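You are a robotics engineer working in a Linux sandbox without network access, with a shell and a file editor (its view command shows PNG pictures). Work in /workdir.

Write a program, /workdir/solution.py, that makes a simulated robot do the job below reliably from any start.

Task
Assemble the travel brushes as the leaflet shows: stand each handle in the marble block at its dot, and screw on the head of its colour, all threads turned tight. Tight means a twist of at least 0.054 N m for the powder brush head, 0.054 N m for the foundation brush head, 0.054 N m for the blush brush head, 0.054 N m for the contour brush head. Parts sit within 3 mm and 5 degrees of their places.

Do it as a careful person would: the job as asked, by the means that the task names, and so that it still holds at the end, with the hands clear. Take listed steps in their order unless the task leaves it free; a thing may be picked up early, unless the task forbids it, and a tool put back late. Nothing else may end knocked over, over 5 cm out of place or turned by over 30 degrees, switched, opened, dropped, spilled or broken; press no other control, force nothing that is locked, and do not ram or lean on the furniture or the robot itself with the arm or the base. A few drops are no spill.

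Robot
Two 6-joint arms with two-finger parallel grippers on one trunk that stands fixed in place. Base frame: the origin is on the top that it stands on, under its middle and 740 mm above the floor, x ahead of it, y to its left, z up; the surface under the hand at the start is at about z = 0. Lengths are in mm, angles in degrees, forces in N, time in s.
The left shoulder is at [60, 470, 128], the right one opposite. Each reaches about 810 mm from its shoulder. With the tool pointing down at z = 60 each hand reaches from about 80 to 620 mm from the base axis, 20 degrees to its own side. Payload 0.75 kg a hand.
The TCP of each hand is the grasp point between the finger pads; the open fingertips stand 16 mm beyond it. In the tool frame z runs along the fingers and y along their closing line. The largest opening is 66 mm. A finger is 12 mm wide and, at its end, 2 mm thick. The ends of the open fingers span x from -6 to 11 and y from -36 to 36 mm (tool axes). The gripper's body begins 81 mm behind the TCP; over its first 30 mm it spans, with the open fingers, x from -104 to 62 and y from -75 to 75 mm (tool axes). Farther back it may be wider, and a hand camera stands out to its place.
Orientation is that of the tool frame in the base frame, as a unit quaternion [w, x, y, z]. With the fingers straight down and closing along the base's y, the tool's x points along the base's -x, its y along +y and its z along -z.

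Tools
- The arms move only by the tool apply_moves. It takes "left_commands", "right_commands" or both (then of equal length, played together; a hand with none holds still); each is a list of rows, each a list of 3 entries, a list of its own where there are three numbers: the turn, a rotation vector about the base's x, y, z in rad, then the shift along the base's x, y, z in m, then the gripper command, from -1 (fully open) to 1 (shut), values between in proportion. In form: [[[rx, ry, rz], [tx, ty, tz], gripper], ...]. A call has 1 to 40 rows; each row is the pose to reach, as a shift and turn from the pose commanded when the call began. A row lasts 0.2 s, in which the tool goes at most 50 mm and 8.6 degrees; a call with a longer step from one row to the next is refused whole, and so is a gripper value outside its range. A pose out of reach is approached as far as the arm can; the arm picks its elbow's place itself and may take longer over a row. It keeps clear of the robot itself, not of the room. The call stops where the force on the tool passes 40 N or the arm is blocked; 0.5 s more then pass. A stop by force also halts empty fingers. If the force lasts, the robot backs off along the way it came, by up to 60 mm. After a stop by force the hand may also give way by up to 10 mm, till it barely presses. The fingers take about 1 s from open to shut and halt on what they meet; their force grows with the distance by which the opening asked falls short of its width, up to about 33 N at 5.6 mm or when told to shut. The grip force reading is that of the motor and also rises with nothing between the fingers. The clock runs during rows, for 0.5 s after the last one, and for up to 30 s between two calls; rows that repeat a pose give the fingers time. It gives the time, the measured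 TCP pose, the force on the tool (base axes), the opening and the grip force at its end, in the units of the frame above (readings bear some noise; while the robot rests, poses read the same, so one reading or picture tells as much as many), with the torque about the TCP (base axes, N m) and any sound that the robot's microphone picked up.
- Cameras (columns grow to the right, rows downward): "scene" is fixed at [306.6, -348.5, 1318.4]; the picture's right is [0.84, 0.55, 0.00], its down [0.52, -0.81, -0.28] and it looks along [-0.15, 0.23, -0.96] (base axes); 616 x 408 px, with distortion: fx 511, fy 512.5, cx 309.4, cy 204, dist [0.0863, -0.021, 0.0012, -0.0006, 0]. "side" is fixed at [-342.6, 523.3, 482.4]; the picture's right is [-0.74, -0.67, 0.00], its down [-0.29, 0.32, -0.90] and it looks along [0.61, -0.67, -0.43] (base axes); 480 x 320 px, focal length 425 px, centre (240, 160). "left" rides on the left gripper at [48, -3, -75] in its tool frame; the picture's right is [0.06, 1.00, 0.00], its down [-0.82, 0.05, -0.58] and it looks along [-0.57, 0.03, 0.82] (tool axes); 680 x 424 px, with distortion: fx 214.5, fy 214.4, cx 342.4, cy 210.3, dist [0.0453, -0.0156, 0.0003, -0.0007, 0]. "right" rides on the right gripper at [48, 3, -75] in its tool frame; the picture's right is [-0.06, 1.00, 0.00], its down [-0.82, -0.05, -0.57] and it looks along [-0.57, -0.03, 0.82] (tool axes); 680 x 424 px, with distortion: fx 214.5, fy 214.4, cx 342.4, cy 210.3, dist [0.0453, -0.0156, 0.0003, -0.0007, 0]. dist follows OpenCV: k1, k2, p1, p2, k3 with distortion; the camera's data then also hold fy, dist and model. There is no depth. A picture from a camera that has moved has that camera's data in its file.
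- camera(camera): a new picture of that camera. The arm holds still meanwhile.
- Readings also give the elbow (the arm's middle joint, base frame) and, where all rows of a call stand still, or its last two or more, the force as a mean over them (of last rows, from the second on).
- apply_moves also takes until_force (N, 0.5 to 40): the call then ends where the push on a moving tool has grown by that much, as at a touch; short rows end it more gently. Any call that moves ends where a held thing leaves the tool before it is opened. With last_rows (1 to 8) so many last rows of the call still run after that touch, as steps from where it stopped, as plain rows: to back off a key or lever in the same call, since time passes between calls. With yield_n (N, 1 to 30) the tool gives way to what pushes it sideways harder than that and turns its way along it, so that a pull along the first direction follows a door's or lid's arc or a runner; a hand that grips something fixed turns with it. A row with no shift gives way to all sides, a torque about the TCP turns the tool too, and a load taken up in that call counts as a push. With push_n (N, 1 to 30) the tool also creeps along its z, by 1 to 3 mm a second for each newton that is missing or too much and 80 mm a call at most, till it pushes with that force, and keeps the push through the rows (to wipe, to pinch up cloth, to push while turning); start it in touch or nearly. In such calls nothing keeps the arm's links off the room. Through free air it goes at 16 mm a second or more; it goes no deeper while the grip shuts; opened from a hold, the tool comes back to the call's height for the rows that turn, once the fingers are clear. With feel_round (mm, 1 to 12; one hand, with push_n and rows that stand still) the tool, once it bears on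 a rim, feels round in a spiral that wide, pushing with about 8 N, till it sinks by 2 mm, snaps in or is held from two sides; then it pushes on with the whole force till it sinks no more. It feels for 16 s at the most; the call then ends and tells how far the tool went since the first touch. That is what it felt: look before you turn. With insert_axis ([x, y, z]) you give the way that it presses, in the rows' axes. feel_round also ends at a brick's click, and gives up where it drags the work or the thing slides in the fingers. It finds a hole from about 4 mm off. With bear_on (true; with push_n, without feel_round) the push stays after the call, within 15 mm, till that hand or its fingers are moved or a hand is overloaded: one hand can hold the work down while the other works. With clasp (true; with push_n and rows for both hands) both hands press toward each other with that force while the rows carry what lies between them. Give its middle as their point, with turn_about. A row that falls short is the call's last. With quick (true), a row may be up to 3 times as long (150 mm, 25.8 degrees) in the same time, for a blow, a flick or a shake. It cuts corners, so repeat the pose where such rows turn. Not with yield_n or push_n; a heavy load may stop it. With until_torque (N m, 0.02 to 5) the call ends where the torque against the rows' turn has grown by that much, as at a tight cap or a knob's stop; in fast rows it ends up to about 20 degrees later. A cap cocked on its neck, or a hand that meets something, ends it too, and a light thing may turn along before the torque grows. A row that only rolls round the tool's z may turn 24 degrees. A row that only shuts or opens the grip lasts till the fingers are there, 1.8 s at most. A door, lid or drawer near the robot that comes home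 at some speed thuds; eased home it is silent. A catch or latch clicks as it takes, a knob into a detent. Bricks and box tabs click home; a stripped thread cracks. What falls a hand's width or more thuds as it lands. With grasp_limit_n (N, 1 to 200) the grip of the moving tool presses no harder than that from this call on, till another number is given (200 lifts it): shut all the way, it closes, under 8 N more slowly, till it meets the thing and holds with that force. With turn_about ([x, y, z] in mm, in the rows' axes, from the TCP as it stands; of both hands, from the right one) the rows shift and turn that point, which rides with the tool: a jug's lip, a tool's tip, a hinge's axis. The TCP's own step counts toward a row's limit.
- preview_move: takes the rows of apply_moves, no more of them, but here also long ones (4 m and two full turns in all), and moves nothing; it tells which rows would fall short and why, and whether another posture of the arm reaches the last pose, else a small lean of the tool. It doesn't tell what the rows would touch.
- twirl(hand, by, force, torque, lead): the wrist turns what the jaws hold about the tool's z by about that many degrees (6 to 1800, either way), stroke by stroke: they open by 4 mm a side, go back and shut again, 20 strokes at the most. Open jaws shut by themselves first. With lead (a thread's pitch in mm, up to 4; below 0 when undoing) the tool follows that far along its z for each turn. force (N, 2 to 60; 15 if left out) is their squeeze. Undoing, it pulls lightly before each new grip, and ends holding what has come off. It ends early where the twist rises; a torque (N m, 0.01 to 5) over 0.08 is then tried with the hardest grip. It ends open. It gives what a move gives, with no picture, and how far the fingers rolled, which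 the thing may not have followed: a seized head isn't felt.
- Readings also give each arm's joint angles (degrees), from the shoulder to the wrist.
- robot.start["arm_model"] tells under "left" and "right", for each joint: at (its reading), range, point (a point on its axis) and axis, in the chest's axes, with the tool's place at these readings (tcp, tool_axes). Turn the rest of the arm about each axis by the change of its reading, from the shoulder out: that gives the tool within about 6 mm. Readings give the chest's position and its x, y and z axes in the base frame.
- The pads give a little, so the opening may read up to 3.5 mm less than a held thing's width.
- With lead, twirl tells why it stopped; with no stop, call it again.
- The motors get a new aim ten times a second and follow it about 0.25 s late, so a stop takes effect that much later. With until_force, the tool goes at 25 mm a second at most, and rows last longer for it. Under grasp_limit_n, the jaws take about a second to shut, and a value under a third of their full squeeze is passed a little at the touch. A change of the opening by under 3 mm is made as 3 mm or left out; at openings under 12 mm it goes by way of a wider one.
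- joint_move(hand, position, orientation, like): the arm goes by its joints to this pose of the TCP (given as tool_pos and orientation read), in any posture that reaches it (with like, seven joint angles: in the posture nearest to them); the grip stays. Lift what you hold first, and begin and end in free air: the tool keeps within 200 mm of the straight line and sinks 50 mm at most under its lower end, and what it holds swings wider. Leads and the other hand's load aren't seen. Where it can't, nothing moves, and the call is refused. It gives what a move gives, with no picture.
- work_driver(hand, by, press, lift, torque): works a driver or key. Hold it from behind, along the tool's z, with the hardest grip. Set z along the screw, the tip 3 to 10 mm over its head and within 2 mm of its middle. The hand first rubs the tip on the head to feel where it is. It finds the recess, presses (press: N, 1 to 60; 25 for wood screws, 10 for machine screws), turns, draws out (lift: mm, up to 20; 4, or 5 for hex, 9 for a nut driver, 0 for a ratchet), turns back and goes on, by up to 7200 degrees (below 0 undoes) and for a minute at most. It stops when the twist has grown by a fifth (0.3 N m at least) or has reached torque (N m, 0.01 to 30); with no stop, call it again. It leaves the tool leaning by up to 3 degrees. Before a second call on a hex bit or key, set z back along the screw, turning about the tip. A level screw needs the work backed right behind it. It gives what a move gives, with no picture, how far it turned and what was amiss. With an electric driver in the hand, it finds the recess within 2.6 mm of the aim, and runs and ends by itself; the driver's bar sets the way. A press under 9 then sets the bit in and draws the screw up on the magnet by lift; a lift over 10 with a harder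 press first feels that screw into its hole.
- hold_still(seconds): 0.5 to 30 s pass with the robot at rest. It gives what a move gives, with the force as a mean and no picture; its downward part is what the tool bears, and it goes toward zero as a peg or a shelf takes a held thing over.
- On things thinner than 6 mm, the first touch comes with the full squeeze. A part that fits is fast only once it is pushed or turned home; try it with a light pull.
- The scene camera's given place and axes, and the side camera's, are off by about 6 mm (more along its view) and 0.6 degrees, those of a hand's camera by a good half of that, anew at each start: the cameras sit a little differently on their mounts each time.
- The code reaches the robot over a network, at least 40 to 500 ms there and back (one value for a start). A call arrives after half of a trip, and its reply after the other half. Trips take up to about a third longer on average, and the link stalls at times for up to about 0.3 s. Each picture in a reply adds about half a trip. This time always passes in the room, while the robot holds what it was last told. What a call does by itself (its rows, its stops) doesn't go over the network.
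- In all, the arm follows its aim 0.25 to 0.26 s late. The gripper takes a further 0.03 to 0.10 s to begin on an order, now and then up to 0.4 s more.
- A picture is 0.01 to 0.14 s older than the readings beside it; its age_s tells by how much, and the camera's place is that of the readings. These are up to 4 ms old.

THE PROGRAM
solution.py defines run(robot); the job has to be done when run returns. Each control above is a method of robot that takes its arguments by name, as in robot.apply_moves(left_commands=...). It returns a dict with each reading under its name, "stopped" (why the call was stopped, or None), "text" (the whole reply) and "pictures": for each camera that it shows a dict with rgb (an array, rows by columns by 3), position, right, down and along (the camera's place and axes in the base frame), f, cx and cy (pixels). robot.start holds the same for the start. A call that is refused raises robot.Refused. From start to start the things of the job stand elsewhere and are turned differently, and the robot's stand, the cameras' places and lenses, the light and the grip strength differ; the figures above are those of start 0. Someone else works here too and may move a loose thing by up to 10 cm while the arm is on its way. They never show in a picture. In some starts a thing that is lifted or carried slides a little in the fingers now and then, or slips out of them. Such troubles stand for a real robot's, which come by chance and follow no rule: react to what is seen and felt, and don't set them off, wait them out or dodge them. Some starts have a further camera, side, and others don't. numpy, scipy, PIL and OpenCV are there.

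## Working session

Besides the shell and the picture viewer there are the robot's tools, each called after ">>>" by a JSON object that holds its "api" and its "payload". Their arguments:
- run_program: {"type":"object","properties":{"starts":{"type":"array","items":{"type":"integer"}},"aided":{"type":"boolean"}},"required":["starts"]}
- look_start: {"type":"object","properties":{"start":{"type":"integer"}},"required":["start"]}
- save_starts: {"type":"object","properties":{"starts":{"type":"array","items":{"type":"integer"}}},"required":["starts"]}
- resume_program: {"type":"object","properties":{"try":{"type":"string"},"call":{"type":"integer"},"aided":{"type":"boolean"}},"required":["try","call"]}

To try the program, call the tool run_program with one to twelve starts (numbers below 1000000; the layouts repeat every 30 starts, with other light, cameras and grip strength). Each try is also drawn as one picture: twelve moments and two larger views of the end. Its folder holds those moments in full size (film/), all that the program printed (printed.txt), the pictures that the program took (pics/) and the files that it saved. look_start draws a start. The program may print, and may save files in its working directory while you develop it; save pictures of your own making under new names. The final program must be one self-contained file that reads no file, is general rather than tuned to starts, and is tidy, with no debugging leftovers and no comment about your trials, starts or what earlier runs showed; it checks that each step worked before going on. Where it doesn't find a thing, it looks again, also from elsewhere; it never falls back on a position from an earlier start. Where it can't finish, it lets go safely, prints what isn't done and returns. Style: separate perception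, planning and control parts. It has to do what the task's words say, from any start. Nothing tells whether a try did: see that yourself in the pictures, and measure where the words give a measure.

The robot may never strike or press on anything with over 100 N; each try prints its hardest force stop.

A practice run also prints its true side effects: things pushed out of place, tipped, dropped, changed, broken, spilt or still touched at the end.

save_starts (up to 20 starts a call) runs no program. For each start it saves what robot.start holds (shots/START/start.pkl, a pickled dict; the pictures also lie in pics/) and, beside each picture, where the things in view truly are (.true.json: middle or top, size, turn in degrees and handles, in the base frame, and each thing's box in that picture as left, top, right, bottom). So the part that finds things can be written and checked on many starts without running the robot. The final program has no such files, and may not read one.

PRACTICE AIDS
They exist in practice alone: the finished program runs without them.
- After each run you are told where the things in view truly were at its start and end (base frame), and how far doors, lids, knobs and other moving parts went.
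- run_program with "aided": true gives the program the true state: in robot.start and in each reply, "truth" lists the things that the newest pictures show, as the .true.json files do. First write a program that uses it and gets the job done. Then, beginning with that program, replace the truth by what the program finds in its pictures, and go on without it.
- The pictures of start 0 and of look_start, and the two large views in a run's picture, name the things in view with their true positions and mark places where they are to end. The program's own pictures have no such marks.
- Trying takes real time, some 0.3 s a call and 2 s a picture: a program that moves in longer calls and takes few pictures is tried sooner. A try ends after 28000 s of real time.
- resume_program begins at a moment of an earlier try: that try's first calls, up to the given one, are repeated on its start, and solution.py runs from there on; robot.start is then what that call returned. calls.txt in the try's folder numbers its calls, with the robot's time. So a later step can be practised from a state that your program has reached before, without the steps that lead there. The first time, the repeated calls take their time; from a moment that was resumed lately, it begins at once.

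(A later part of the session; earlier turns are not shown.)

```bash
cd /workdir && sed -n 1,620p solution.py
```

```text
"""Assemble the travel brushes: stand each handle in its socket, then screw its head on.

Lengths are in mm. Angles are in radians, but for a few tables that say otherwise. Poses are 4 x 4 matrices.
"""
from contextlib import suppress
from functools import cached_property
from itertools import chain, islice, product

import cv2
import numpy as np
from scipy.optimize import least_squares
from scipy.spatial.distance import cdist
from scipy.spatial.transform import Rotation


class Trouble(Exception):
    """A step did not work out."""


class Stopped(Trouble):
    """The robot ended a move early."""


# ======================================================================================
# Geometry
# ======================================================================================

X, Y, Z = np.eye(3)
DOWN = np.diag([-1.0, 1.0, -1.0])
rad = np.radians


def unit(v):
    v = np.asarray(v, float)
    return v / np.maximum(np.linalg.norm(v, axis=-1, keepdims=True), 1e-9)


def wrap(angle, period=2 * np.pi):
    return (angle + period / 2) % period - period / 2


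def rot(vector):
    return cv2.Rodrigues(np.array(vector, float))[0]


def rotvec(matrix):
    return Rotation.from_matrix(matrix[:3, :3]).as_rotvec()


def nearest_rotation(matrix):
    u, _, vt = np.linalg.svd(matrix)
    return u @ vt


def pose(rotation=None, position=(0, 0, 0)):
    T = np.eye(4)
    if rotation is not None:
        T[:3, :3] = rotation
    T[:3, 3] = position
    return T


def flat_pose(x, y, z, yaw):
    return pose(rot(Z * yaw), (x, y, z))


def inverse(T):
    return pose(T[:3, :3].T, -T[:3, :3].T @ T[:3, 3])


def apply(T, points):
    return np.asarray(points, float) @ T[:3, :3].T + T[:3, 3]


def shifted(T, shift):
    return pose(T[:3, :3], T[:3, 3] + shift)


def twist(six):
    """The pose with this shift (first three) and rotation vector (last three)."""
    return pose(rot(six[3:]), six[:3])


def untwist(T):
    return np.r_[T[:3, 3], rotvec(T)]


def heading(vector):
    return np.arctan2(vector[1], vector[0])


def turn_onto(a, b):
    """The least rotation that takes direction a to direction b."""
    axis = np.cross(a, b)
    return rot(unit(axis) * np.arctan2(np.linalg.norm(axis), np.dot(a, b)))


def downward(yaw, pitch=0.0):
    """A tool that points down, then leans its fingers toward the side that has no camera."""
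    return rot(Z * yaw) @ rot(-Y * pitch) @ DOWN


def ring(radius, count, z=0.0):
    a = np.arange(count) * 2 * np.pi / count
    return np.c_[radius * np.cos(a), radius * np.sin(a), np.full(count, z)]


# ======================================================================================
# The things of the job, and the hand
# ======================================================================================

COLOURS = ("pink", "teal", "black", "purple")           # in the order of the block's dots
LEAFLET_ORDER = ("teal", "pink", "purple", "black")
ABSORBS = {"pink": Y, "teal": X, "black": np.ones(3) / 3, "purple": Y}
GREY = np.ones(3) / 3

# The block's frame lies in the middle of its top face, x along the sockets.
BLOCK_HALF = (118.0, 30.0)
BLOCK_TOP = 36.0
SOCKET_HALF = 8.75
SOCKETS = {colour: X * (k - 1.5) * 62.0 for k, colour in enumerate(COLOURS)}
SOCKET_DEPTH = 27.7
DOT_OFFSET = -19.0 * Y
DOT_RADIUS = 6.5

# The leaflet's frame lies in the middle of its lower edge, x toward its back.
LEAFLET_HALF = 210.0
LEAFLET_RISE = np.array([153.0, 0.0, 265.0])

# A part's frame lies in the middle of its foot, z along its axis.
HANDLE_HALF = 8.0
HANDLE_BODY = 70.0
COLLAR_RADIUS = 7.75
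COLLAR_TOP = 78.0
HANDLE_LENGTH = 85.0
STUD_LEAD_IN = 3.2          # how far a head sinks onto the stud before the thread begins
THREAD_TURN = 6 * np.pi
HEAD_RADIUS = 10.35
BAND_TOP = 12.7
FERRULE_RADIUS = 10.8
FERRULE_TOP = 27.4
HEAD_LENGTH = {"pink": 57.0, "teal": 52.0, "black": 50.0, "purple": 45.0}

# A finger's outline in the tool frame, with y counted from its pad.
FINGER_OUTLINE = np.array([[14.9, 17.1, -18.0], [8.6, 0.1, 16.7], [-1.5, -0.2, 15.8], [-19.3, 4.8, -32.0]])
FINGER_HULLS = (
    np.array([[8.6, 0, 16.7], [-1.5, 0, 15.8], [20, 31, -46], [17, 5, -42], [-30, 7, -60], [-30, 31, -60]]),
    np.array([[17, 5, -41], [23, 9, -43], [23, 70, -43], [28, 9, -56], [-30, 7, -60], [-30, 70, -60],
              [-20, 7, -85], [-20, 70, -85]]))
FULL_OPENING = 66.0


def finger_points(points, opening, side):
    return (points + Y * opening / 2) * [1, side, 1]


def rounded_square(half, radius, z):
    corners = ring(radius, 16, z) @ rot(Z * np.pi / 16)
    return corners + np.sign(corners) * [half - radius, half - radius, 0]


def cylinder(radius, bottom, top):
    return np.vstack([ring(radius, 32, bottom), ring(radius, 32, top)])


BODY = np.vstack([rounded_square(5.3, 1.0, 0.0), rounded_square(7.85, 2.8, 3.4),
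                  rounded_square(7.85, 2.8, 67.9), rounded_square(6.7, 1.5, HANDLE_BODY)])
COLLAR = cylinder(COLLAR_RADIUS, HANDLE_BODY, COLLAR_TOP)
STUD = np.vstack([cylinder(3.65, COLLAR_TOP, HANDLE_LENGTH - 1.4), ring(2.3, 32, HANDLE_LENGTH)])
BAND = np.vstack([ring(9.85, 32, 0.0), ring(HEAD_RADIUS, 32, BAND_TOP)])
FERRULE = np.vstack([ring(HEAD_RADIUS, 32, BAND_TOP), ring(FERRULE_RADIUS, 32, FERRULE_TOP)])
BRISTLES = {colour: np.vstack([ring(9.5, 16, FERRULE_TOP), ring(13.0, 16, length - 12), ring(8.0, 16, length)])
            for colour, length in HEAD_LENGTH.items()}


class Part:
    """A handle or a head, and what is known of it."""

    def __init__(self, colour):
        self.colour = colour
        self.pose = None
        self.doubt = None
        self.last_pose = None
        self.in_place = False
        self.done = False
        self.missed_grips = 0

    def __str__(self):
        return f"the {self.colour} {type(self).__name__.lower()}"

    @property
    def standing(self):
        return self.pose[2, 2] > 0.7

    @property
    def seat(self):
        """Where its foot is to end, in the block's frame."""
        return SOCKETS[self.colour] + Z * self.seat_height

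    @property
    def middle(self):
        return apply(self.pose, Z * self.length / 2)

    def forget(self):
        if self.pose is not None:
            self.last_pose, self.pose = self.pose, None


class Handle(Part):
    radius, foot_width = HANDLE_HALF, 16.0
    length = HANDLE_LENGTH
    seat_height = -SOCKET_DEPTH
    metal = (HANDLE_BODY, COLLAR_TOP)
    lying_heights, standing_heights = (19.0, 10.0, BLOCK_TOP + 8), (2.0,)
    top_grip, passing_grip, side_grip, top_lean = 61.0, 61.0, 24.0, rad(20)
    square, packed_standing, packed_side = True, False, "left"

    @property
    def paint(self):
        """From where to where along the handle its paint can be seen."""
        return SOCKET_DEPTH if self.in_place else 0.0, HANDLE_BODY

    @property
    def bodies(self):
        return [np.maximum(BODY, (-np.inf, -np.inf, self.paint[0])), COLLAR, STUD]


class Head(Part):
    radius, foot_width = HEAD_RADIUS, 19.5
    seat_height = COLLAR_TOP - SOCKET_DEPTH
    paint, metal = (0.0, BAND_TOP), (BAND_TOP, FERRULE_TOP)
    lying_heights, standing_heights = (13.0, BLOCK_TOP + 11), (3.0, BLOCK_TOP + 1)
    top_grip, passing_grip, side_grip, top_lean = 21.0, 33.0, 4.0, 0.0
    square, packed_standing, packed_side = False, True, "right"
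    turned = 0.0

    @property
    def length(self):
        return HEAD_LENGTH[self.colour]

    @property
    def bodies(self):
        return [BAND, FERRULE, BRISTLES[self.colour]]


# ======================================================================================
# Perception: pictures, and fitting a shape's edges to them
# ======================================================================================

LINEAR_LIGHT = ((np.arange(256) / 255.0) ** 2.2).astype(np.float32)


def given_camera_pose(picture):
    axes = np.array([picture["right"], picture["down"], picture["along"]], float).T
    return pose(nearest_rotation(axes), picture["position"])


def sample(image, pixels):
    flat = np.asarray(pixels, np.float32).reshape(-1, 2)
    grid = np.pad(flat, ((0, 512 - len(flat) % 512), (0, 0))).reshape(-1, 512, 2)
    values = cv2.remap(image, grid, None, cv2.INTER_LINEAR, borderMode=cv2.BORDER_REPLICATE)
    return values.reshape((-1,) + image.shape[2:])[:len(flat)].reshape(pixels.shape[:-1] + image.shape[2:])


def ramp(value, zero, one):
    return np.clip((value - zero) / (one - zero), 0, 1)


class View:
    """One picture with its lens, its camera's pose, and a mask of what is hidden in it."""

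    def __init__(self, picture):
        self.light = LINEAR_LIGHT[np.asarray(picture["rgb"], np.uint8)]
        self.focal = np.array([picture["f"], picture.get("fy", picture["f"])], float)
        self.centre = np.array([picture["cx"], picture["cy"]], float)
        self.lens = np.array(picture.get("dist", np.zeros(5)), float)
        self.camera = given_camera_pose(picture)
        self.hidden = np.zeros(self.light.shape[:2], np.uint8)
        self.white = np.ones(3)
        self.joints = None
        self.tool = None

    @cached_property
    def tones(self):
        """For each pixel, how much redder and bluer than white it is, and how much darker than its surroundings."""
        level = np.log(cv2.GaussianBlur(self.light, (0, 0), 0.6) / np.float32(self.white) + 0.004) / 2.2
        bright = level.max(-1)
        shade = bright - cv2.blur(cv2.dilate(cv2.medianBlur(bright, 5), np.ones((61, 61))), (41, 41))
        return np.dstack([level[..., 0] - level[..., 1], level[..., 2] - level[..., 1], shade])

    @cached_property
    def likeness(self):
        """Maps from 0 to 1 of how much each pixel looks like each paint, like copper, and like bristles."""
        red, blue, shade = np.moveaxis(self.tones, -1, 0)
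        bluish = blue - 0.6 * red
        black = ramp(shade, -0.8, -1.15) * ramp(np.abs(red - 0.08), 0.22, 0.13) * ramp(np.abs(blue + 0.11), 0.28, 0.18)
        return {"pink": ramp(red, 0.13, 0.26) * ramp(blue, -0.08, 0.04) * ramp(bluish, 0.04, -0.03),
                "purple": ramp(red, 0.04, 0.17) * ramp(blue, 0.08, 0.22) * ramp(bluish, -0.05, 0.05),
                "teal": ramp(red, -0.07, -0.2) * ramp(blue - red, 0.0, 0.12),
                "black": cv2.morphologyEx(black, cv2.MORPH_CLOSE, np.ones((9, 9))),
                "copper": ramp(red, 0.1, 0.22) * ramp(blue, -0.03, -0.12) * ramp(shade, -1.3, -0.9),
                "dark": ramp(shade, -0.35, -0.7)}

    def paint_at(self, points, hidden=None):
        """The name of the paint at these points, or None."""
        pixels = self.project(points)
        shown = self.shows(pixels, hidden)
        if shown.mean() < 0.7:
            return None
        red, blue, shade = np.median(sample(self.tones, pixels)[shown], axis=0)
        if red < -0.08:
            return "teal"
        if blue > 0.09 and blue - 0.6 * red > -0.02:
            return "purple"
        if red > 0.26 and blue > -0.1:
            return "pink"
        return "black" if shade < -0.7 and blue > (-0.25 if shade > -1.15 else -0.36) else None

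    def project(self, points):
        local = apply(inverse(self.camera), points)
        depth = np.maximum(local[..., 2], 1.0)
        x, y = local[..., 0] / depth, local[..., 1] / depth
        r2 = np.minimum(x * x + y * y, 4.0)
        k1, k2, p1, p2, k3 = self.lens
        gain = 1 + r2 * (k1 + r2 * (k2 + r2 * k3))
        u = x * gain + 2 * p1 * x * y + p2 * (r2 + 2 * x * x)
        v = y * gain + 2 * p2 * x * y + p1 * (r2 + 2 * y * y)
        return np.clip(np.stack([u, v], -1) * self.focal + self.centre, -5000, 5000)

    def on_level(self, pixels, z):
        """Where the rays through these pixels meet the level z."""
        matrix = np.array([[self.focal[0], 0, self.centre[0]], [0, self.focal[1], self.centre[1]], [0, 0, 1]])
        flat = cv2.undistortPoints(np.asarray(pixels, float).reshape(-1, 1, 2), matrix, self.lens)[:, 0]
        rays = np.c_[flat, np.ones(len(flat))] @ self.camera[:3, :3].T
        return self.camera[:3, 3] + rays * ((z - self.camera[2, 3]) / np.minimum(rays[:, 2], -1e-3))[:, None]

    def outline_mask(self, hulls, margin=3):
        """The pixels that these convex bodies cover."""
        mask = np.zeros_like(self.hidden)
        for points in hulls:
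            points = points[apply(inverse(self.camera), points)[:, 2] > 3]
            if len(points) >= 3:
                cv2.fillConvexPoly(mask, cv2.convexHull(np.round(self.project(points)).astype(np.int32)), 1)
        return cv2.dilate(mask, np.ones((2 * margin + 1, 2 * margin + 1), np.uint8))

    def shows(self, pixels, hidden=None):
        hidden = self.hidden if hidden is None else hidden | self.hidden
        height, width = hidden.shape
        u, v = np.moveaxis(np.round(pixels).astype(int), -1, 0)
        inside = (u > 2) & (u < width - 3) & (v > 2) & (v < height - 3)
        return inside & (hidden[np.clip(v, 0, height - 1), np.clip(u, 0, width - 1)] == 0)

    def plan_view(self, xs, ys, z):
        """The picture laid out on a level grid, and where it is valid."""
        points = np.stack([*np.meshgrid(xs, ys), np.full((len(ys), len(xs)), float(z))], -1)
        pixels = self.project(points)
        valid = self.shows(pixels) & (apply(inverse(self.camera), points)[..., 2] > 10)
        return sample(cv2.GaussianBlur(self.light, (0, 0), 0.6), pixels), valid


class Edges:
    """Points on a shape's edges. Along `outward` the light in `channel` rises; with no channel, it changes."""

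    def __init__(self):
        self.points, self.along, self.outward, self.channel = (np.zeros((0, 3)) for _ in range(4))

    def add(self, points, along, outward, channel):
        points = np.atleast_2d(points)
        for name, value in (("points", points), ("along", along), ("outward", outward), ("channel", channel)):
            setattr(self, name, np.vstack([getattr(self, name), np.broadcast_to(value, points.shape)]))

    def line(self, a, b, count, outward, channel, inset=0.12):
        t = np.linspace(inset, 1 - inset, count)[:, None]
        self.add(a * (1 - t) + b * t, unit(b - a), outward, channel)

    def only(self, chosen):
        edges = Edges()
        edges.add(self.points[chosen], self.along[chosen], self.outward[chosen], self.channel[chosen])
        return edges


def locate_edges(view, T, edges, reach, hidden=None):
    """Search across each expected edge. Gives the pixels, the normals, and which are in sight and found."""
    pixels = view.project(apply(T, edges.points))
    along = unit(view.project(apply(T, edges.points + 0.2 * edges.along)) - pixels)
    normals = np.c_[-along[:, 1], along[:, 0]]
    outward = view.project(apply(T, edges.points + 0.2 * edges.outward)) - pixels
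    normals *= np.where((outward * normals).sum(1) < 0, -1, 1)[:, None]
    steps = np.arange(-reach - 2.5, reach + 2.6, 0.5)
    across = pixels[:, None] + normals[:, None] * steps[None, :, None]
    profile = sum(sample(view.light, across + along[:, None] * k) for k in (-1, 0, 1)) / 3
    profile = cv2.GaussianBlur(profile, (0, 1), 1.2, sigmaY=1e-3)
    gradient = np.gradient(profile, axis=1) * 2
    signed = edges.channel.any(1)[:, None]
    slope = np.where(signed, np.einsum("nsc,nc->ns", gradient, edges.channel), np.abs(gradient).mean(-1))
    contrast = slope / (np.einsum("nsc,nc->ns", profile, np.where(signed, np.abs(edges.channel), GREY)) + 0.02)
    peak = np.zeros(slope.shape, bool)
    peak[:, 4:-4] = (slope[:, 4:-4] >= slope[:, 3:-5]) & (slope[:, 4:-4] >= slope[:, 5:-3])
    merit = np.where(peak, np.minimum(contrast, 0.5) * np.exp(-0.5 * (steps / reach) ** 2), -1)
    rows, best = np.arange(len(pixels)), np.clip(merit.argmax(1), 1, len(steps) - 2)
    a, b, c = (slope[rows, best + k] for k in (-1, 0, 1))
    offset = steps[best] + 0.5 * np.clip(0.5 * (a - c) / np.minimum(a - 2 * b + c, -1e-9), -1, 1)
    found_at = pixels + normals * offset[:, None]
    in_sight = view.shows(pixels, hidden) & (apply(inverse(view.camera) @ T, edges.points)[:, 2] > 10)
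    found = in_sight & peak[rows, best] & (contrast[rows, best] > 0.035) & view.shows(found_at, hidden)
    return found_at, normals, in_sight, found


class Fit:
    """A shape's fitted pose. The covariance is that of a twist in the shape's own frame."""

    def __init__(self, T, covariance, in_sight, matched):
        self.pose, self.covariance = T, covariance
        self.in_sight, self.matched = in_sight, matched
        self.share = matched / max(in_sight, 1)


def spread(shift, degrees):
    """A covariance from standard deviations in mm and degrees."""
    return np.diag(np.r_[np.broadcast_to(shift, 3), rad(np.broadcast_to(degrees, 3))] ** 2)


def fit_edges(view, edges_for, T, covariance, reaches, hidden=None, prior=None):
    """Move a shape from pose T until its edges lie on those of the picture.

    `edges_for` gives the shape's edges for an eye in the shape's frame. The covariance tells how far
    the shape may be from the prior pose, which is T unless given.
    """
    prior = T if prior is None else prior
    information = np.linalg.inv(covariance)
    nudges = [twist(step) for step in np.diag([0.1, 0.1, 0.1, 0.001, 0.001, 0.001])]
    for reach in reaches:
        edges = edges_for(apply(inverse(T), view.camera[:3, 3]))
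        target, normals, in_sight, found = locate_edges(view, T, edges, reach, hidden)

        def misses(candidate):
            return ((view.project(apply(candidate, edges.points)) - target) * normals).sum(1)

        for scale in (reach / 2, reach / 4, max(reach / 6, 0.3)):
            miss = misses(T)
            J = np.array([misses(T @ nudge) - miss for nudge in nudges]).T / [0.1, 0.1, 0.1, 0.001, 0.001, 0.001]
            weights = found / (1 + (miss / scale) ** 2) / max(scale, 0.6) ** 2
            normal_matrix = J.T @ (J * weights[:, None]) + information
            pull = J.T @ (weights * miss) + information @ untwist(inverse(prior) @ T)
            T = T @ twist(-np.linalg.solve(normal_matrix, pull))
    matched = found & (np.abs(misses(T)) < 0.7)
    return Fit(T, np.linalg.inv(normal_matrix), int(in_sight.sum()), int(matched.sum()))


def finger_hulls(tool, opening):
    return [apply(tool, finger_points(hull, opening, side)) for hull in FINGER_HULLS for side in (-1, 1)]


def fit_fingers(view, tool, opening):
    """The tool's pose as its camera sees it, from the outline of the fingers."""
    edges = Edges()
    for side in (-1, 1):
        a, b, c, d = finger_points(FINGER_OUTLINE, opening, side)
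        edges.line(a, b, 16, X, GREY, 0.07)
        edges.line(b, c, 6, -side * Y, GREY, 0.25)
        edges.line(c, d, 16, -side * Y, GREY, 0.07)
    doubt = spread(3.0, 0.4)
    fits = [fit_edges(view, lambda eye: edges, tool, doubt, reaches)
            for reaches in ((24, 12, 6, 3, 2), (10, 5, 3, 2))]
    return max(fits, key=lambda fit: fit.matched)


# ======================================================================================
# Perception: handles and heads
# ======================================================================================

ANY_CHANGE = np.zeros(3)
PAINT_EDGE = {"pink": np.array([-0.55, 1, 0]), "teal": np.array([1, -0.55, 0]), "black": GREY,
              "purple": np.array([0, 1, -0.55])}


class Outline:
    """The outline of a convex body from an eye, as evenly spaced points."""

    def __init__(self, body, eye, spacing):
        self.eye = eye
        self.frame = turn_onto(unit(body.mean(0) - eye), Z)
        self.distance = np.linalg.norm(body.mean(0) - eye)
        corners = body[cv2.convexHull(self.flatten(body), returnPoints=False).ravel()]
        self.polygon = self.flatten(corners)
        sides = np.roll(corners, -1, 0) - corners
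        lengths = np.linalg.norm(np.roll(self.polygon, -1, 0) - self.polygon, axis=1)
        starts = np.cumsum(lengths) - lengths
        marks = np.arange(spacing / 2, lengths.sum(), spacing)
        side = np.searchsorted(starts, marks) - 1
        self.points = corners[side] + sides[side] * ((marks - starts[side]) / lengths[side])[:, None]
        self.along = unit(sides[side])
        self.outward = unit(np.cross(self.along, self.points - eye))

    def flatten(self, points):
        local = (points - self.eye) @ self.frame.T
        return (self.distance * local[:, :2] / np.maximum(local[:, 2:], 1.0)).astype(np.float32)

    def depth_inside(self, points):
        """How many mm within the outline these points appear."""
        flat, sides = self.flatten(points), unit(np.roll(self.polygon, -1, 0) - self.polygon)
        offsets = flat[:, None] - self.polygon
        return (sides[:, 0] * offsets[..., 1] - sides[:, 1] * offsets[..., 0]).min(1)

    def add_to(self, edges, chosen, channel, sign=1):
        edges.add(self.points[chosen], self.along[chosen], sign * self.outward[chosen], channel)


def stack_edges(edges, lower, upper, joint, lower_channel, upper_channel, rest=()):
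    """The outline of one body on another, and the border between them at the height `joint`."""
    def clear(outline, others):
        return np.all([other.depth_inside(outline.points) < -0.3 for other in others] or [True], axis=0)

    lower.add_to(edges, clear(lower, [upper, *rest]), lower_channel)
    upper.add_to(edges, clear(upper, [lower, *rest]), upper_channel)
    front, back, sign = (upper, lower, -1) if upper.eye[2] > joint else (lower, upper, 1)
    border = (back.depth_inside(front.points) > 0.3) & (np.abs(front.points[:, 2] - joint) < 0.5)
    front.add_to(edges, border & clear(front, rest), ANY_CHANGE, sign)


def add_near_rim(edges, eye, radius, height):
    """The near rim of a round top face, if the eye looks down on it."""
    if unit(eye - Z * height)[2] > 0.4:
        rim = ring(1.0, int(4 * radius))
        rim = rim[rim @ unit(eye * [1, 1, 0]) > 0.45]
        edges.add(rim * radius + Z * height, np.cross(Z, rim), rim, ANY_CHANGE)


def handle_edges(handle, eye):
    body, collar, stud = Outline(BODY, eye, 2.0), Outline(COLLAR, eye, 1.5), Outline(STUD, eye, 1.5)
    edges = Edges()
    stack_edges(edges, body, collar, HANDLE_BODY, PAINT_EDGE[handle.colour], ANY_CHANGE, [stud])
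    stud.add_to(edges, stud.points[:, 2] > COLLAR_TOP + 0.5, ANY_CHANGE)
    add_near_rim(edges, eye, COLLAR_RADIUS, COLLAR_TOP)
    mirroring = np.abs(unit(edges.points - eye)[:, 2]) > 0.8
    edges.channel[mirroring] = ANY_CHANGE
    return edges.only(edges.points[:, 2] >= handle.paint[0])


def head_edges(head, eye):
    band, ferrule, bristles = Outline(BAND, eye, 1.5), Outline(FERRULE, eye, 1.5), Outline(head.bodies[2], eye, 9.0)
    edges = Edges()
    stack_edges(edges, band, ferrule, BAND_TOP, PAINT_EDGE[head.colour], ANY_CHANGE, [bristles])
    add_near_rim(edges, eye, FERRULE_RADIUS, FERRULE_TOP)
    return edges


def part_edges(part):
    return lambda eye: (handle_edges if isinstance(part, Handle) else head_edges)(part, eye)


def resemblance(view, part, feet, axes, hidden=None):
    """For each of many poses, from 0 to 1, how much the colours there are those of the part."""
    toward = view.camera[:3, 3] - (feet + axes * part.paint[1] / 2)
    toward = unit(toward - axes * (toward * axes).sum(1)[:, None])
    across = np.cross(axes, toward)
    r = part.radius

    def mean(kind, spots, unseen):
        s, u, w = np.array(spots, float).T[:, None, :, None]
        pixels = view.project(feet[:, None] + s * axes[:, None] + u * toward[:, None] + w * across[:, None])
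        return np.where(view.shows(pixels, hidden), sample(view.likeness[kind], pixels), unseen).mean(1)

    def surface(span, count, inset):
        return [(s, r * 0.95, w) for s in np.linspace(span[0] + inset, span[1] - inset, count)
                for w in (-r / 2.5, 0, r / 2.5)]

    count = 8 if isinstance(part, Handle) else 2
    flanks = [(s, r / 2, w) for s in np.linspace(part.paint[0] + 3, part.paint[1] - 3, count) for w in (-r - 7, r + 7)]
    beyond = [(-9, r, w) for w in (-4, 0, 4)]
    paint = mean(part.colour, surface(part.paint, count, 3.5), 0.3)
    metal = np.minimum(1.5 * mean("copper", surface(part.metal, 2, 3.0), 0.2), 1)
    alone = (1 - mean(part.colour, flanks, 0.2)) * (1 if part.in_place else 1 - mean(part.colour, beyond, 0.2))
    if isinstance(part, Handle):
        return paint * alone * (0.3 + 0.7 * metal) * (1 - mean(part.colour, surface((72, 84), 2, 2.0), 0.2))
    bristles = mean("dark", [(s, 4, w) for s in (34, 39) for w in (-3, 3)], 0.4)
    return paint * alone * (0.15 + 0.85 * metal) * (0.3 + 0.7 * bristles)


def facing_spots(eye, radius, bottom, top):
    """Points on the side of a part that is turned to an eye in the part's frame."""
    toward = unit(eye * [1, 1, 0])
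    return np.array([Z * height + (0.9 * toward + aside * np.cross(Z, toward)) * radius
                     for height in np.linspace(bottom + 3, top - 3, 8) for aside in np.linspace(-0.6, 0.6, 7)])


def paint_seen(view, part, T, hidden=None):
    """The name of the paint on a part in this pose, or None."""
    eye = apply(inverse(T), view.camera[:3, 3])
    return view.paint_at(apply(T, facing_spots(eye, part.radius, *part.paint)), hidden)


def part_pose(foot, axis):
    """Upright, or lying with x upward."""
    return pose(np.eye(3) if axis[2] > 0.7 else np.c_[Z, np.cross(axis, Z), axis], foot)


def resting_doubt(part, T, shift):
    """How far a part that rests on something may be from this pose."""
    if T[2, 2] > 0.7:
        return spread([shift, shift, 3.0], [0.5, 0.5, 25.0 if part.square else 0.01])
    return spread([4.0, shift, shift], [6.0, 1.5 if part.square else 5.0, 0.5 if part.square else 0.01])


class Sighting:
    """A part's pose fitted to a picture, and how well the picture agrees with it."""

    def __init__(self, view, part, guess, covariance, reaches, hidden=None, prior=None):
        fit = fit_edges(view, part_edges(part), guess, covariance, reaches, hidden, prior)
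        self.pose, self.covariance = fit.pose, fit.covariance
        self.colours = resemblance(view, part, fit.pose[None, :3, 3], fit.pose[None, :3, 2], hidden)[0]
        self.edges = fit.matched / max(fit.in_sight, 25)
        self.merit = self.colours * self.edges


def search_resting(view, part, standing, allowed, hidden):
    """The best sighting of a part that stands, or else lies, at an allowed place in the picture; or None."""
    likely = (view.likeness[part.colour] > 0.5) & (view.hidden == 0) & (hidden == 0)
    inner = cv2.distanceTransform(likely.astype(np.uint8), cv2.DIST_L2, 3)
    ridge = (inner > 0) & (inner < 30) & (inner >= 0.85 * cv2.dilate(inner, np.ones((5, 5))))
```

>>> {"api": "run_program", "payload": {"starts": [110,111,112,113,114,115,116,117,118,119]}}

```text
start 110: the program ran to its end; ended at 1321 s after 618 calls; force stops 0; side effects: none; picture: runs/042_start110/film.png
truly, at the start (base frame, mm): marble block middle [209.0, -31.0, 18.0], turned 16.0 degrees; pink brush handle middle [197.0, 183.0, 19.0], turned -121.0 degrees; teal brush handle middle [243.0, 260.0, 19.0], turned -121.0 degrees; black brush handle middle [173.0, 144.0, 19.0], turned -121.0 degrees; purple brush handle middle [220.0, 221.0, 19.0], turned -121.0 degrees; powder brush head middle [291.0, -310.0, 33.0], turned -83.0 degrees; foundation brush head middle [211.0, -240.0, 30.0], turned -83.0 degrees; blush brush head middle [280.0, -231.0, 29.0], turned -83.0 degrees; contour brush head middle [221.0, -319.0, 26.0], turned -83.0 degrees; leaflet middle [476.0, -81.0, 133.0], turned -98.0 degrees; handle tray middle [210.0, 201.0, 6.0], turned -121.0 degrees; brush head tray middle [251.0, -275.0, 6.0], turned -83.0 degrees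; lilac pyjama shorts middle [289.0, 474.0, 34.0], its own corners (two of the hem, then the upper outer ends) [[279.0, 428.0, 1.0], [408.0, 437.0, 1.0], [407.0, 541.0, 5.0], [259.0, 567.0, 2.0]], the middle of its top edge [365.0, 494.0, 1.0], 18% lying open
truly, at the end (base frame, mm): marble block middle [210.0, -31.0, 18.0], turned 16.0 degrees; pink brush handle middle [120.0, -56.0, 51.0], turned -167.0 degrees; teal brush handle middle [180.0, -39.0, 51.0], turned -166.0 degrees; black brush handle middle [240.0, -22.0, 51.0], turned -165.0 degrees; purple brush handle middle [299.0, -5.0, 51.0], turned -167.0 degrees; powder brush head middle [120.0, -56.0, 115.0], turned -9.0 degrees; foundation brush head middle [180.0, -39.0, 112.0], turned -52.0 degrees; blush brush head middle [240.0, -22.0, 111.0], turned -42.0 degrees; contour brush head middle [299.0, -5.0, 108.0], turned -10.0 degrees; lilac pyjama shorts middle [289.0, 474.0, 34.0], its own corners (two of the hem, then the upper outer ends) [[279.0, 428.0, 1.0], [408.0, 437.0, 1.0], [407.0, 541.0, 5.0], [259.0, 567.0, 2.0]], the middle of its top edge [365.0, 494.0, 1.0], 18% lying open; brush head tray middle [248.0, -278.0, 6.0], turned -83.0 degrees; handle tray middle [210.0, 201.0, 6.0], turned -121.0 degrees; leaflet middle [476.0, -81.0, 133.0], turned -98.0 degrees
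All four brushes are assembled.

start 111: the program ran to its end; ended at 1015 s after 573 calls; force stops 0; side effects: none; picture: runs/042_start111/film.png
truly, at the start (base frame, mm): marble block middle [229.0, -47.0, 18.0], turned -92.0 degrees; pink brush handle middle [215.0, 194.0, 19.0], turned -91.0 degrees; teal brush handle middle [217.0, 284.0, 19.0], turned -91.0 degrees; black brush handle middle [214.0, 149.0, 19.0], turned -91.0 degrees; purple brush handle middle [216.0, 239.0, 19.0], turned -91.0 degrees; powder brush head middle [294.0, -315.0, 33.0], turned -90.0 degrees; foundation brush head middle [225.0, -234.0, 30.0], turned -90.0 degrees; blush brush head middle [295.0, -235.0, 29.0], turned -90.0 degrees; contour brush head middle [224.0, -314.0, 26.0], turned -90.0 degrees; brush head tray middle [259.0, -275.0, 6.0], turned -90.0 degrees; leaflet middle [541.0, -12.0, 133.0], turned -100.0 degrees; handle tray middle [217.0, 217.0, 6.0], turned -91.0 degrees; lilac pyjama shorts middle [289.0, 474.0, 34.0], its own corners (two of the hem, then the upper outer ends) [[279.0, 428.0, 1.0], [408.0, 437.0, 1.0], [407.0, 541.0, 5.0], [259.0, 567.0, 2.0]], the middle of its top edge [365.0, 494.0, 1.0], 18% lying open
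truly, at the end (base frame, mm): marble block middle [230.0, -47.0, 18.0], turned -92.0 degrees; pink brush handle middle [232.0, 46.0, 51.0], turned 87.0 degrees; teal brush handle middle [231.0, -16.0, 51.0], turned 87.0 degrees; black brush handle middle [229.0, -78.0, 51.0], turned 86.0 degrees; purple brush handle middle [227.0, -140.0, 51.0], turned 86.0 degrees; powder brush head middle [232.0, 46.0, 115.0], turned -125.0 degrees; foundation brush head middle [231.0, -16.0, 112.0], turned -155.0 degrees; blush brush head middle [229.0, -78.0, 111.0], turned -156.0 degrees; contour brush head middle [227.0, -140.0, 108.0], turned -156.0 degrees; lilac pyjama shorts middle [289.0, 474.0, 34.0], its own corners (two of the hem, then the upper outer ends) [[279.0, 428.0, 1.0], [408.0, 437.0, 1.0], [407.0, 541.0, 5.0], [259.0, 567.0, 2.0]], the middle of its top edge [365.0, 494.0, 1.0], 18% lying open; brush head tray middle [257.0, -275.0, 6.0], turned -90.0 degrees; handle tray middle [217.0, 217.0, 6.0], turned -91.0 degrees; leaflet middle [541.0, -12.0, 133.0], turned -100.0 degrees
All four brushes are assembled.

start 112: the program ran to its end; ended at 1025 s after 566 calls; force stops 0; side effects: none; picture: runs/042_start112/film.png
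truly, at the start (base frame, mm): marble block middle [228.0, -70.0, 18.0], turned 140.0 degrees; pink brush handle middle [217.0, 173.0, 19.0], turned -81.0 degrees; teal brush handle middle [203.0, 262.0, 19.0], turned -81.0 degrees; black brush handle middle [224.0, 129.0, 19.0], turned -81.0 degrees; purple brush handle middle [210.0, 218.0, 19.0], turned -81.0 degrees; powder brush head middle [293.0, -331.0, 33.0], turned -98.0 degrees; foundation brush head middle [234.0, -242.0, 30.0], turned -98.0 degrees; blush brush head middle [303.0, -252.0, 29.0], turned -98.0 degrees; contour brush head middle [223.0, -322.0, 26.0], turned -98.0 degrees; handle tray middle [215.0, 196.0, 6.0], turned -81.0 degrees; brush head tray middle [263.0, -287.0, 6.0], turned -98.0 degrees; leaflet middle [532.0, -156.0, 133.0], turned -98.0 degrees
truly, at the end (base frame, mm): marble block middle [228.0, -70.0, 18.0], turned 140.0 degrees; pink brush handle middle [299.0, -130.0, 51.0], turned 137.0 degrees; teal brush handle middle [252.0, -90.0, 51.0], turned 138.0 degrees; black brush handle middle [205.0, -49.0, 51.0], turned -42.0 degrees; purple brush handle middle [158.0, -9.0, 51.0], turned -43.0 degrees; powder brush head middle [299.0, -130.0, 115.0], turned -78.0 degrees; foundation brush head middle [252.0, -90.0, 112.0], turned 70.0 degrees; blush brush head middle [205.0, -49.0, 111.0], turned 101.0 degrees; contour brush head middle [158.0, -9.0, 108.0], turned 104.0 degrees; lilac pyjama shorts middle [289.0, 474.0, 34.0], its own corners (two of the hem, then the upper outer ends) [[279.0, 428.0, 1.0], [408.0, 437.0, 1.0], [407.0, 542.0, 5.0], [259.0, 567.0, 2.0]], the middle of its top edge [365.0, 494.0, 1.0], 18% lying open; brush head tray middle [261.0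, -290.0, 6.0], turned -98.0 degrees; handle tray middle [215.0, 196.0, 6.0], turned -81.0 degrees; leaflet middle [532.0, -156.0, 133.0], turned -98.0 degrees
All four brushes are assembled.

start 113: the program ran to its end; ended at 1085 s after 594 calls; force stops 0; side effects: none; picture: runs/042_start113/film.png
truly, at the start (base frame, mm): marble block middle [237.0, -69.0, 18.0], turned -130.0 degrees; pink brush handle middle [226.0, 187.0, 19.0], turned -91.0 degrees; teal brush handle middle [228.0, 277.0, 19.0], turned -91.0 degrees; black brush handle middle [225.0, 142.0, 19.0], turned -91.0 degrees; purple brush handle middle [227.0, 232.0, 19.0], turned -91.0 degrees; powder brush head middle [296.0, -352.0, 33.0], turned -85.0 degrees; foundation brush head middle [219.0, -278.0, 30.0], turned -85.0 degrees; blush brush head middle [289.0, -272.0, 29.0], turned -85.0 degrees; contour brush head middle [226.0, -358.0, 26.0], turned -85.0 degrees; leaflet middle [523.0, -18.0, 133.0], turned -78.0 degrees; handle tray middle [228.0, 210.0, 6.0], turned -91.0 degrees; brush head tray middle [258.0, -315.0, 6.0], turned -85.0 degrees
truly, at the end (base frame, mm): marble block middle [237.0, -69.0, 18.0], turned -130.0 degrees; pink brush handle middle [297.0, 2.0, 51.0], turned 47.0 degrees; teal brush handle middle [257.0, -45.0, 51.0], turned 48.0 degrees; black brush handle middle [217.0, -92.0, 51.0], turned 48.0 degrees; purple brush handle middle [177.0, -140.0, 51.0], turned 47.0 degrees; powder brush head middle [297.0, 2.0, 115.0], turned -159.0 degrees; foundation brush head middle [257.0, -45.0, 112.0], turned 171.0 degrees; blush brush head middle [217.0, -92.0, 111.0], turned -157.0 degrees; contour brush head middle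 [177.0, -140.0, 108.0], turned -156.0 degrees; lilac pyjama shorts middle [289.0, 474.0, 34.0], its own corners (two of the hem, then the upper outer ends) [[279.0, 428.0, 1.0], [408.0, 437.0, 1.0], [407.0, 542.0, 5.0], [259.0, 567.0, 2.0]], the middle of its top edge [365.0, 494.0, 1.0], 18% lying open; brush head tray middle [257.0, -316.0, 6.0], turned -86.0 degrees; handle tray middle [228.0, 210.0, 6.0], turned -91.0 degrees; leaflet middle [523.0, -18.0, 133.0], turned -78.0 degrees
Trouble: the black handle is not where it was.
Trouble: the black handle is not where it was.
All four brushes are assembled.

start 114: the program ran to its end; ended at 1095 s after 564 calls; force stops 0; side effects: none; picture: runs/042_start114/film.png
truly, at the start (base frame, mm): marble block middle [264.0, -64.0, 18.0], turned -84.0 degrees; pink brush handle middle [217.0, 191.0, 19.0], turned -91.0 degrees; teal brush handle middle [218.0, 281.0, 19.0], turned -91.0 degrees; black brush handle middle [216.0, 146.0, 19.0], turned -91.0 degrees; purple brush handle middle [217.0, 236.0, 19.0], turned -91.0 degrees; powder brush head middle [290.0, -336.0, 33.0], turned -92.0 degrees; foundation brush head middle [222.0, -254.0, 30.0], turned -92.0 degrees; blush brush head middle [292.0, -257.0, 29.0], turned -92.0 degrees; contour brush head middle [220.0, -334.0, 26.0], turned -92.0 degrees; brush head tray middle [256.0, -295.0, 6.0], turned -92.0 degrees; leaflet middle [538.0, -151.0, 133.0], turned -80.0 degrees; handle tray middle [218.0, 213.0, 6.0], turned -91.0 degrees
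truly, at the end (base frame, mm): marble block middle [265.0, -64.0, 18.0], turned -84.0 degrees; pink brush handle middle [255.0, 29.0, 51.0], turned 95.0 degrees; teal brush handle middle [262.0, -33.0, 51.0], turned 94.0 degrees; black brush handle middle [268.0, -95.0, 51.0], turned 93.0 degrees; purple brush handle middle [274.0, -156.0, 51.0], turned 93.0 degrees; powder brush head middle [255.0, 29.0, 115.0], turned -119.0 degrees; foundation brush head middle [262.0, -33.0, 112.0], turned -149.0 degrees; blush brush head middle [268.0, -95.0, 111.0], turned -90.0 degrees; contour brush head middle [274.0, -156.0, 108.0], turned -120.0 degrees; lilac pyjama shorts middle [289.0, 474.0, 34.0], its own corners (two of the hem, then the upper outer ends) [[279.0, 428.0, 1.0], [408.0, 437.0, 1.0], [407.0, 542.0, 5.0], [259.0, 567.0, 2.0]], the middle of its top edge [365.0, 494.0, 1.0], 18% lying open; brush head tray middle [256.0, -296.0, 6.0], turned -92.0 degrees; handle tray middle [218.0, 213.0, 6.0], turned -91.0 degrees; leaflet middle [538.0, -151.0, 133.0], turned -80.0 degrees
All four brushes are assembled.

start 115: the program ran to its end; ended at 929 s after 527 calls; force stops 0; side effects: none; picture: runs/042_start115/film.png
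truly, at the start (base frame, mm): marble block middle [202.0, -48.0, 18.0], turned 117.0 degrees; pink brush handle middle [228.0, 188.0, 19.0], turned -97.0 degrees; teal brush handle middle [238.0, 277.0, 19.0], turned -97.0 degrees; black brush handle middle [223.0, 143.0, 19.0], turned -97.0 degrees; purple brush handle middle [233.0, 233.0, 19.0], turned -97.0 degrees; powder brush head middle [280.0, -344.0, 33.0], turned -92.0 degrees; foundation brush head middle [213.0, -261.0, 30.0], turned -92.0 degrees; blush brush head middle [283.0, -264.0, 29.0], turned -92.0 degrees; contour brush head middle [210.0, -341.0, 26.0], turned -92.0 degrees; leaflet middle [548.0, -86.0, 133.0], turned -90.0 degrees; brush head tray middle [247.0, -302.0, 6.0], turned -92.0 degrees; handle tray middle [232.0, 210.0, 6.0], turned -97.0 degrees
truly, at the end (base frame, mm): marble block middle [202.0, -48.0, 18.0], turned 117.0 degrees; pink brush handle middle [244.0, -131.0, 51.0], turned -66.0 degrees; teal brush handle middle [216.0, -75.0, 51.0], turned -63.0 degrees; black brush handle middle [188.0, -20.0, 51.0], turned -65.0 degrees; purple brush handle middle [159.0, 35.0, 51.0], turned 116.0 degrees; powder brush head middle [244.0, -131.0, 115.0], turned 84.0 degrees; foundation brush head middle [216.0, -75.0, 112.0], turned 50.0 degrees; blush brush head middle [188.0, -20.0, 111.0], turned 83.0 degrees; contour brush head middle [159.0, 35.0, 108.0], turned 85.0 degrees; lilac pyjama shorts middle [289.0, 474.0, 34.0], its own corners (two of the hem, then the upper outer ends) [[279.0, 428.0, 1.0], [408.0, 437.0, 1.0], [407.0, 541.0, 5.0], [259.0, 567.0, 2.0]], the middle of its top edge [365.0, 494.0, 1.0], 18% lying open; brush head tray middle [245.0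, -304.0, 6.0], turned -92.0 degrees; handle tray middle [232.0, 210.0, 6.0], turned -97.0 degrees; leaflet middle [548.0, -86.0, 133.0], turned -90.0 degrees
All four brushes are assembled.

start 116: the program ran to its end; ended at 1353 s after 664 calls; force stops 0; side effects: none; picture: runs/042_start116/film.png
truly, at the start (base frame, mm): marble block middle [205.0, -41.0, 18.0], turned -32.0 degrees; pink brush handle middle [246.0, 190.0, 19.0], turned -91.0 degrees; teal brush handle middle [248.0, 280.0, 19.0], turned -91.0 degrees; black brush handle middle [245.0, 145.0, 19.0], turned -91.0 degrees; purple brush handle middle [247.0, 235.0, 19.0], turned -91.0 degrees; powder brush head middle [301.0, -305.0, 33.0], turned -92.0 degrees; foundation brush head middle [233.0, -224.0, 30.0], turned -92.0 degrees; blush brush head middle [303.0, -225.0, 29.0], turned -92.0 degrees; contour brush head middle [231.0, -303.0, 26.0], turned -92.0 degrees; leaflet middle [495.0, -176.0, 133.0], turned -92.0 degrees; handle tray middle [248.0, 212.0, 6.0], turned -91.0 degrees; brush head tray middle [267.0, -264.0, 6.0], turned -92.0 degrees; lilac pyjama shorts middle [289.0, 474.0, 34.0], its own corners (two of the hem, then the upper outer ends) [[279.0, 428.0, 1.0], [408.0, 437.0, 1.0], [407.0, 541.0, 5.0], [259.0, 567.0, 2.0]], the middle of its top edge [365.0, 494.0, 1.0], 18% lying open
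truly, at the end (base frame, mm): marble block middle [205.0, -41.0, 18.0], turned -32.0 degrees; pink brush handle middle [126.0, 8.0, 51.0], turned 146.0 degrees; teal brush handle middle [179.0, -24.0, 51.0], turned 146.0 degrees; black brush handle middle [231.0, -57.0, 51.0], turned -32.0 degrees; purple brush handle middle [284.0, -90.0, 51.0], turned 146.0 degrees; powder brush head middle [126.0, 8.0, 115.0], turned -64.0 degrees; foundation brush head middle [179.0, -24.0, 112.0], turned -96.0 degrees; blush brush head middle [302.0, -228.0, 29.0], turned -91.0 degrees; contour brush head middle [284.0, -90.0, 108.0], turned -101.0 degrees; lilac pyjama shorts middle [289.0, 474.0, 34.0], its own corners (two of the hem, then the upper outer ends) [[279.0, 428.0, 1.0], [408.0, 437.0, 1.0], [407.0, 541.0, 5.0], [259.0, 567.0, 2.0]], the middle of its top edge [365.0, 494.0, 1.0], 18% lying open; brush head tray middle [266.0, -267.0, 6.0], turned -91.0 degrees; handle tray middle [248.0, 212.0, 6.0], turned -91.0 degrees; leaflet middle [495.0, -176.0, 133.0], turned -92.0 degrees
Trouble: the black handle stands too high.
Trouble: the black handle stands too high.
Trouble: the black handle stands too high.
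Trouble: the black handle stands too high.
Trouble: the black handle stands too high.
Not done: the black handle, the black head.

start 117: the program ran to its end; ended at 1139 s after 618 calls; force stops 0; side effects: none; picture: runs/042_start117/film.png
truly, at the start (base frame, mm): marble block middle [246.0, -48.0, 18.0], turned -91.0 degrees; pink brush handle middle [237.0, 183.0, 19.0], turned -85.0 degrees; teal brush handle middle [229.0, 273.0, 19.0], turned -85.0 degrees; black brush handle middle [241.0, 138.0, 19.0], turned -85.0 degrees; purple brush handle middle [233.0, 228.0, 19.0], turned -85.0 degrees; powder brush head middle [284.0, -372.0, 33.0], turned -101.0 degrees; foundation brush head middle [230.0, -280.0, 30.0], turned -101.0 degrees; blush brush head middle [298.0, -293.0, 29.0], turned -101.0 degrees; contour brush head middle [215.0, -359.0, 26.0], turned -101.0 degrees; leaflet middle [534.0, -75.0, 133.0], turned -97.0 degrees; brush head tray middle [257.0, -326.0, 6.0], turned -101.0 degrees; handle tray middle [237.0, 206.0, 6.0], turned -85.0 degrees; lilac pyjama shorts middle [289.0, 474.0, 34.0], its own corners (two of the hem, then the upper outer ends) [[279.0, 428.0, 1.0], [408.0, 437.0, 1.0], [407.0, 541.0, 5.0], [259.0, 567.0, 2.0]], the middle of its top edge [365.0, 494.0, 1.0], 18% lying open
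truly, at the end (base frame, mm): marble block middle [246.0, -48.0, 18.0], turned -91.0 degrees; pink brush handle middle [248.0, 45.0, 51.0], turned 88.0 degrees; teal brush handle middle [247.0, -17.0, 51.0], turned 87.0 degrees; black brush handle middle [246.0, -79.0, 51.0], turned 87.0 degrees; purple brush handle middle [245.0, -141.0, 51.0], turned 86.0 degrees; powder brush head middle [248.0, 45.0, 115.0], turned 20.0 degrees; foundation brush head middle [247.0, -17.0, 112.0], turned -164.0 degrees; blush brush head middle [246.0, -79.0, 111.0], turned -124.0 degrees; contour brush head middle [245.0, -141.0, 108.0], turned -127.0 degrees; lilac pyjama shorts middle [289.0, 474.0, 34.0], its own corners (two of the hem, then the upper outer ends) [[279.0, 428.0, 1.0], [408.0, 437.0, 1.0], [407.0, 541.0, 5.0], [259.0, 567.0, 2.0]], the middle of its top edge [365.0, 494.0, 1.0], 18% lying open; brush head tray middle [254.0, -327.0, 6.0], turned -100.0 degrees; handle tray middle [237.0, 206.0, 6.0], turned -85.0 degrees; leaflet middle [534.0, -75.0, 133.0], turned -97.0 degrees
All four brushes are assembled.

start 118: the program ran to its end; ended at 1279 s after 678 calls; force stops 0; side effects: none; picture: runs/042_start118/film.png
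truly, at the start (base frame, mm): marble block middle [205.0, 106.0, 18.0], turned 4.0 degrees; pink brush handle middle [235.0, 294.0, 19.0], turned -88.0 degrees; teal brush handle middle [232.0, 384.0, 19.0], turned -88.0 degrees; black brush handle middle [237.0, 249.0, 19.0], turned -88.0 degrees; purple brush handle middle [233.0, 339.0, 19.0], turned -88.0 degrees; powder brush head middle [295.0, -245.0, 33.0], turned -85.0 degrees; foundation brush head middle [218.0, -171.0, 30.0], turned -85.0 degrees; blush brush head middle [288.0, -165.0, 29.0], turned -85.0 degrees; contour brush head middle [225.0, -251.0, 26.0], turned -85.0 degrees; brush head tray middle [257.0, -208.0, 6.0], turned -85.0 degrees; leaflet middle [549.0, 83.0, 133.0], turned -92.0 degrees; handle tray middle [236.0, 317.0, 6.0], turned -88.0 degrees; lilac pyjama shorts middle [289.0, 574.0, 34.0], its own corners (two of the hem, then the upper outer ends) [[279.0, 528.0, 1.0], [408.0, 537.0, 1.0], [407.0, 641.0, 5.0], [259.0, 667.0, 2.0]], the middle of its top edge [365.0, 594.0, 1.0], 18% lying open
truly, at the end (base frame, mm): marble block middle [205.0, 106.0, 18.0], turned 4.0 degrees; pink brush handle middle [112.0, 100.0, 51.0], turned -178.0 degrees; teal brush handle middle [174.0, 104.0, 51.0], turned -178.0 degrees; black brush handle middle [236.0, 108.0, 51.0], turned 1.0 degrees; purple brush handle middle [297.0, 112.0, 51.0], turned 2.0 degrees; powder brush head middle [112.0, 100.0, 115.0], turned -24.0 degrees; foundation brush head middle [174.0, 104.0, 112.0], turned 111.0 degrees; blush brush head middle [236.0, 108.0, 111.0], turned -26.0 degrees; contour brush head middle [297.0, 112.0, 108.0], turned -25.0 degrees; handle tray middle [236.0, 317.0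, 6.0], turned -88.0 degrees; brush head tray middle [256.0, -209.0, 6.0], turned -85.0 degrees; lilac pyjama shorts middle [289.0, 574.0, 34.0], its own corners (two of the hem, then the upper outer ends) [[279.0, 528.0, 1.0], [408.0, 537.0, 1.0], [407.0, 641.0, 5.0], [259.0, 667.0, 2.0]], the middle of its top edge [365.0, 594.0, 1.0], 18% lying open; leaflet middle [549.0, 83.0, 133.0], turned -92.0 degrees
All four brushes are assembled.

start 119: the program ran to its end; ended at 1016 s after 637 calls; force stops 0; side effects: none; picture: runs/042_start119/film.png
truly, at the start (base frame, mm): marble block middle [259.0, -40.0, 18.0], turned -95.0 degrees; pink brush handle middle [220.0, 184.0, 19.0], turned -98.0 degrees; teal brush handle middle [233.0, 273.0, 19.0], turned -98.0 degrees; black brush handle middle [213.0, 139.0, 19.0], turned -98.0 degrees; purple brush handle middle [226.0, 228.0, 19.0], turned -98.0 degrees; powder brush head middle [299.0, -345.0, 33.0], turned -85.0 degrees; foundation brush head middle [222.0, -272.0, 30.0], turned -85.0 degrees; blush brush head middle [292.0, -266.0, 29.0], turned -85.0 degrees; contour brush head middle [229.0, -351.0, 26.0], turned -85.0 degrees; handle tray middle [224.0, 206.0, 6.0], turned -98.0 degrees; brush head tray middle [260.0, -309.0, 6.0], turned -85.0 degrees; leaflet middle [540.0, -89.0, 133.0], turned -90.0 degrees; lilac pyjama shorts middle [289.0, 474.0, 34.0], its own corners (two of the hem, then the upper outer ends) [[279.0, 428.0, 1.0], [408.0, 437.0, 1.0], [407.0, 542.0, 5.0], [259.0, 567.0, 2.0]], the middle of its top edge [365.0, 494.0, 1.0], 18% lying open
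truly, at the end (base frame, mm): marble block middle [260.0, -40.0, 18.0], turned -95.0 degrees; pink brush handle middle [268.0, 52.0, 51.0], turned 82.0 degrees; teal brush handle middle [262.0, -9.0, 51.0], turned 83.0 degrees; black brush handle middle [257.0, -71.0, 51.0], turned 83.0 degrees; purple brush handle middle [251.0, -133.0, 51.0], turned 82.0 degrees; powder brush head middle [268.0, 52.0, 115.0], turned 40.0 degrees; foundation brush head middle [262.0, -9.0, 112.0], turned -155.0 degrees; blush brush head middle [257.0, -71.0, 111.0], turned -123.0 degrees; contour brush head middle [251.0, -133.0, 108.0], turned -125.0 degrees; lilac pyjama shorts middle [289.0, 474.0, 34.0], its own corners (two of the hem, then the upper outer ends) [[279.0, 428.0, 1.0], [408.0, 437.0, 1.0], [407.0, 542.0, 5.0], [259.0, 567.0, 2.0]], the middle of its top edge [365.0, 494.0, 1.0], 18% lying open; brush head tray middle [259.0, -310.0, 6.0], turned -85.0 degrees; handle tray middle [224.0, 206.0, 6.0], turned -98.0 degrees; leaflet middle [540.0, -89.0, 133.0], turned -90.0 degrees
All four brushes are assembled.
```

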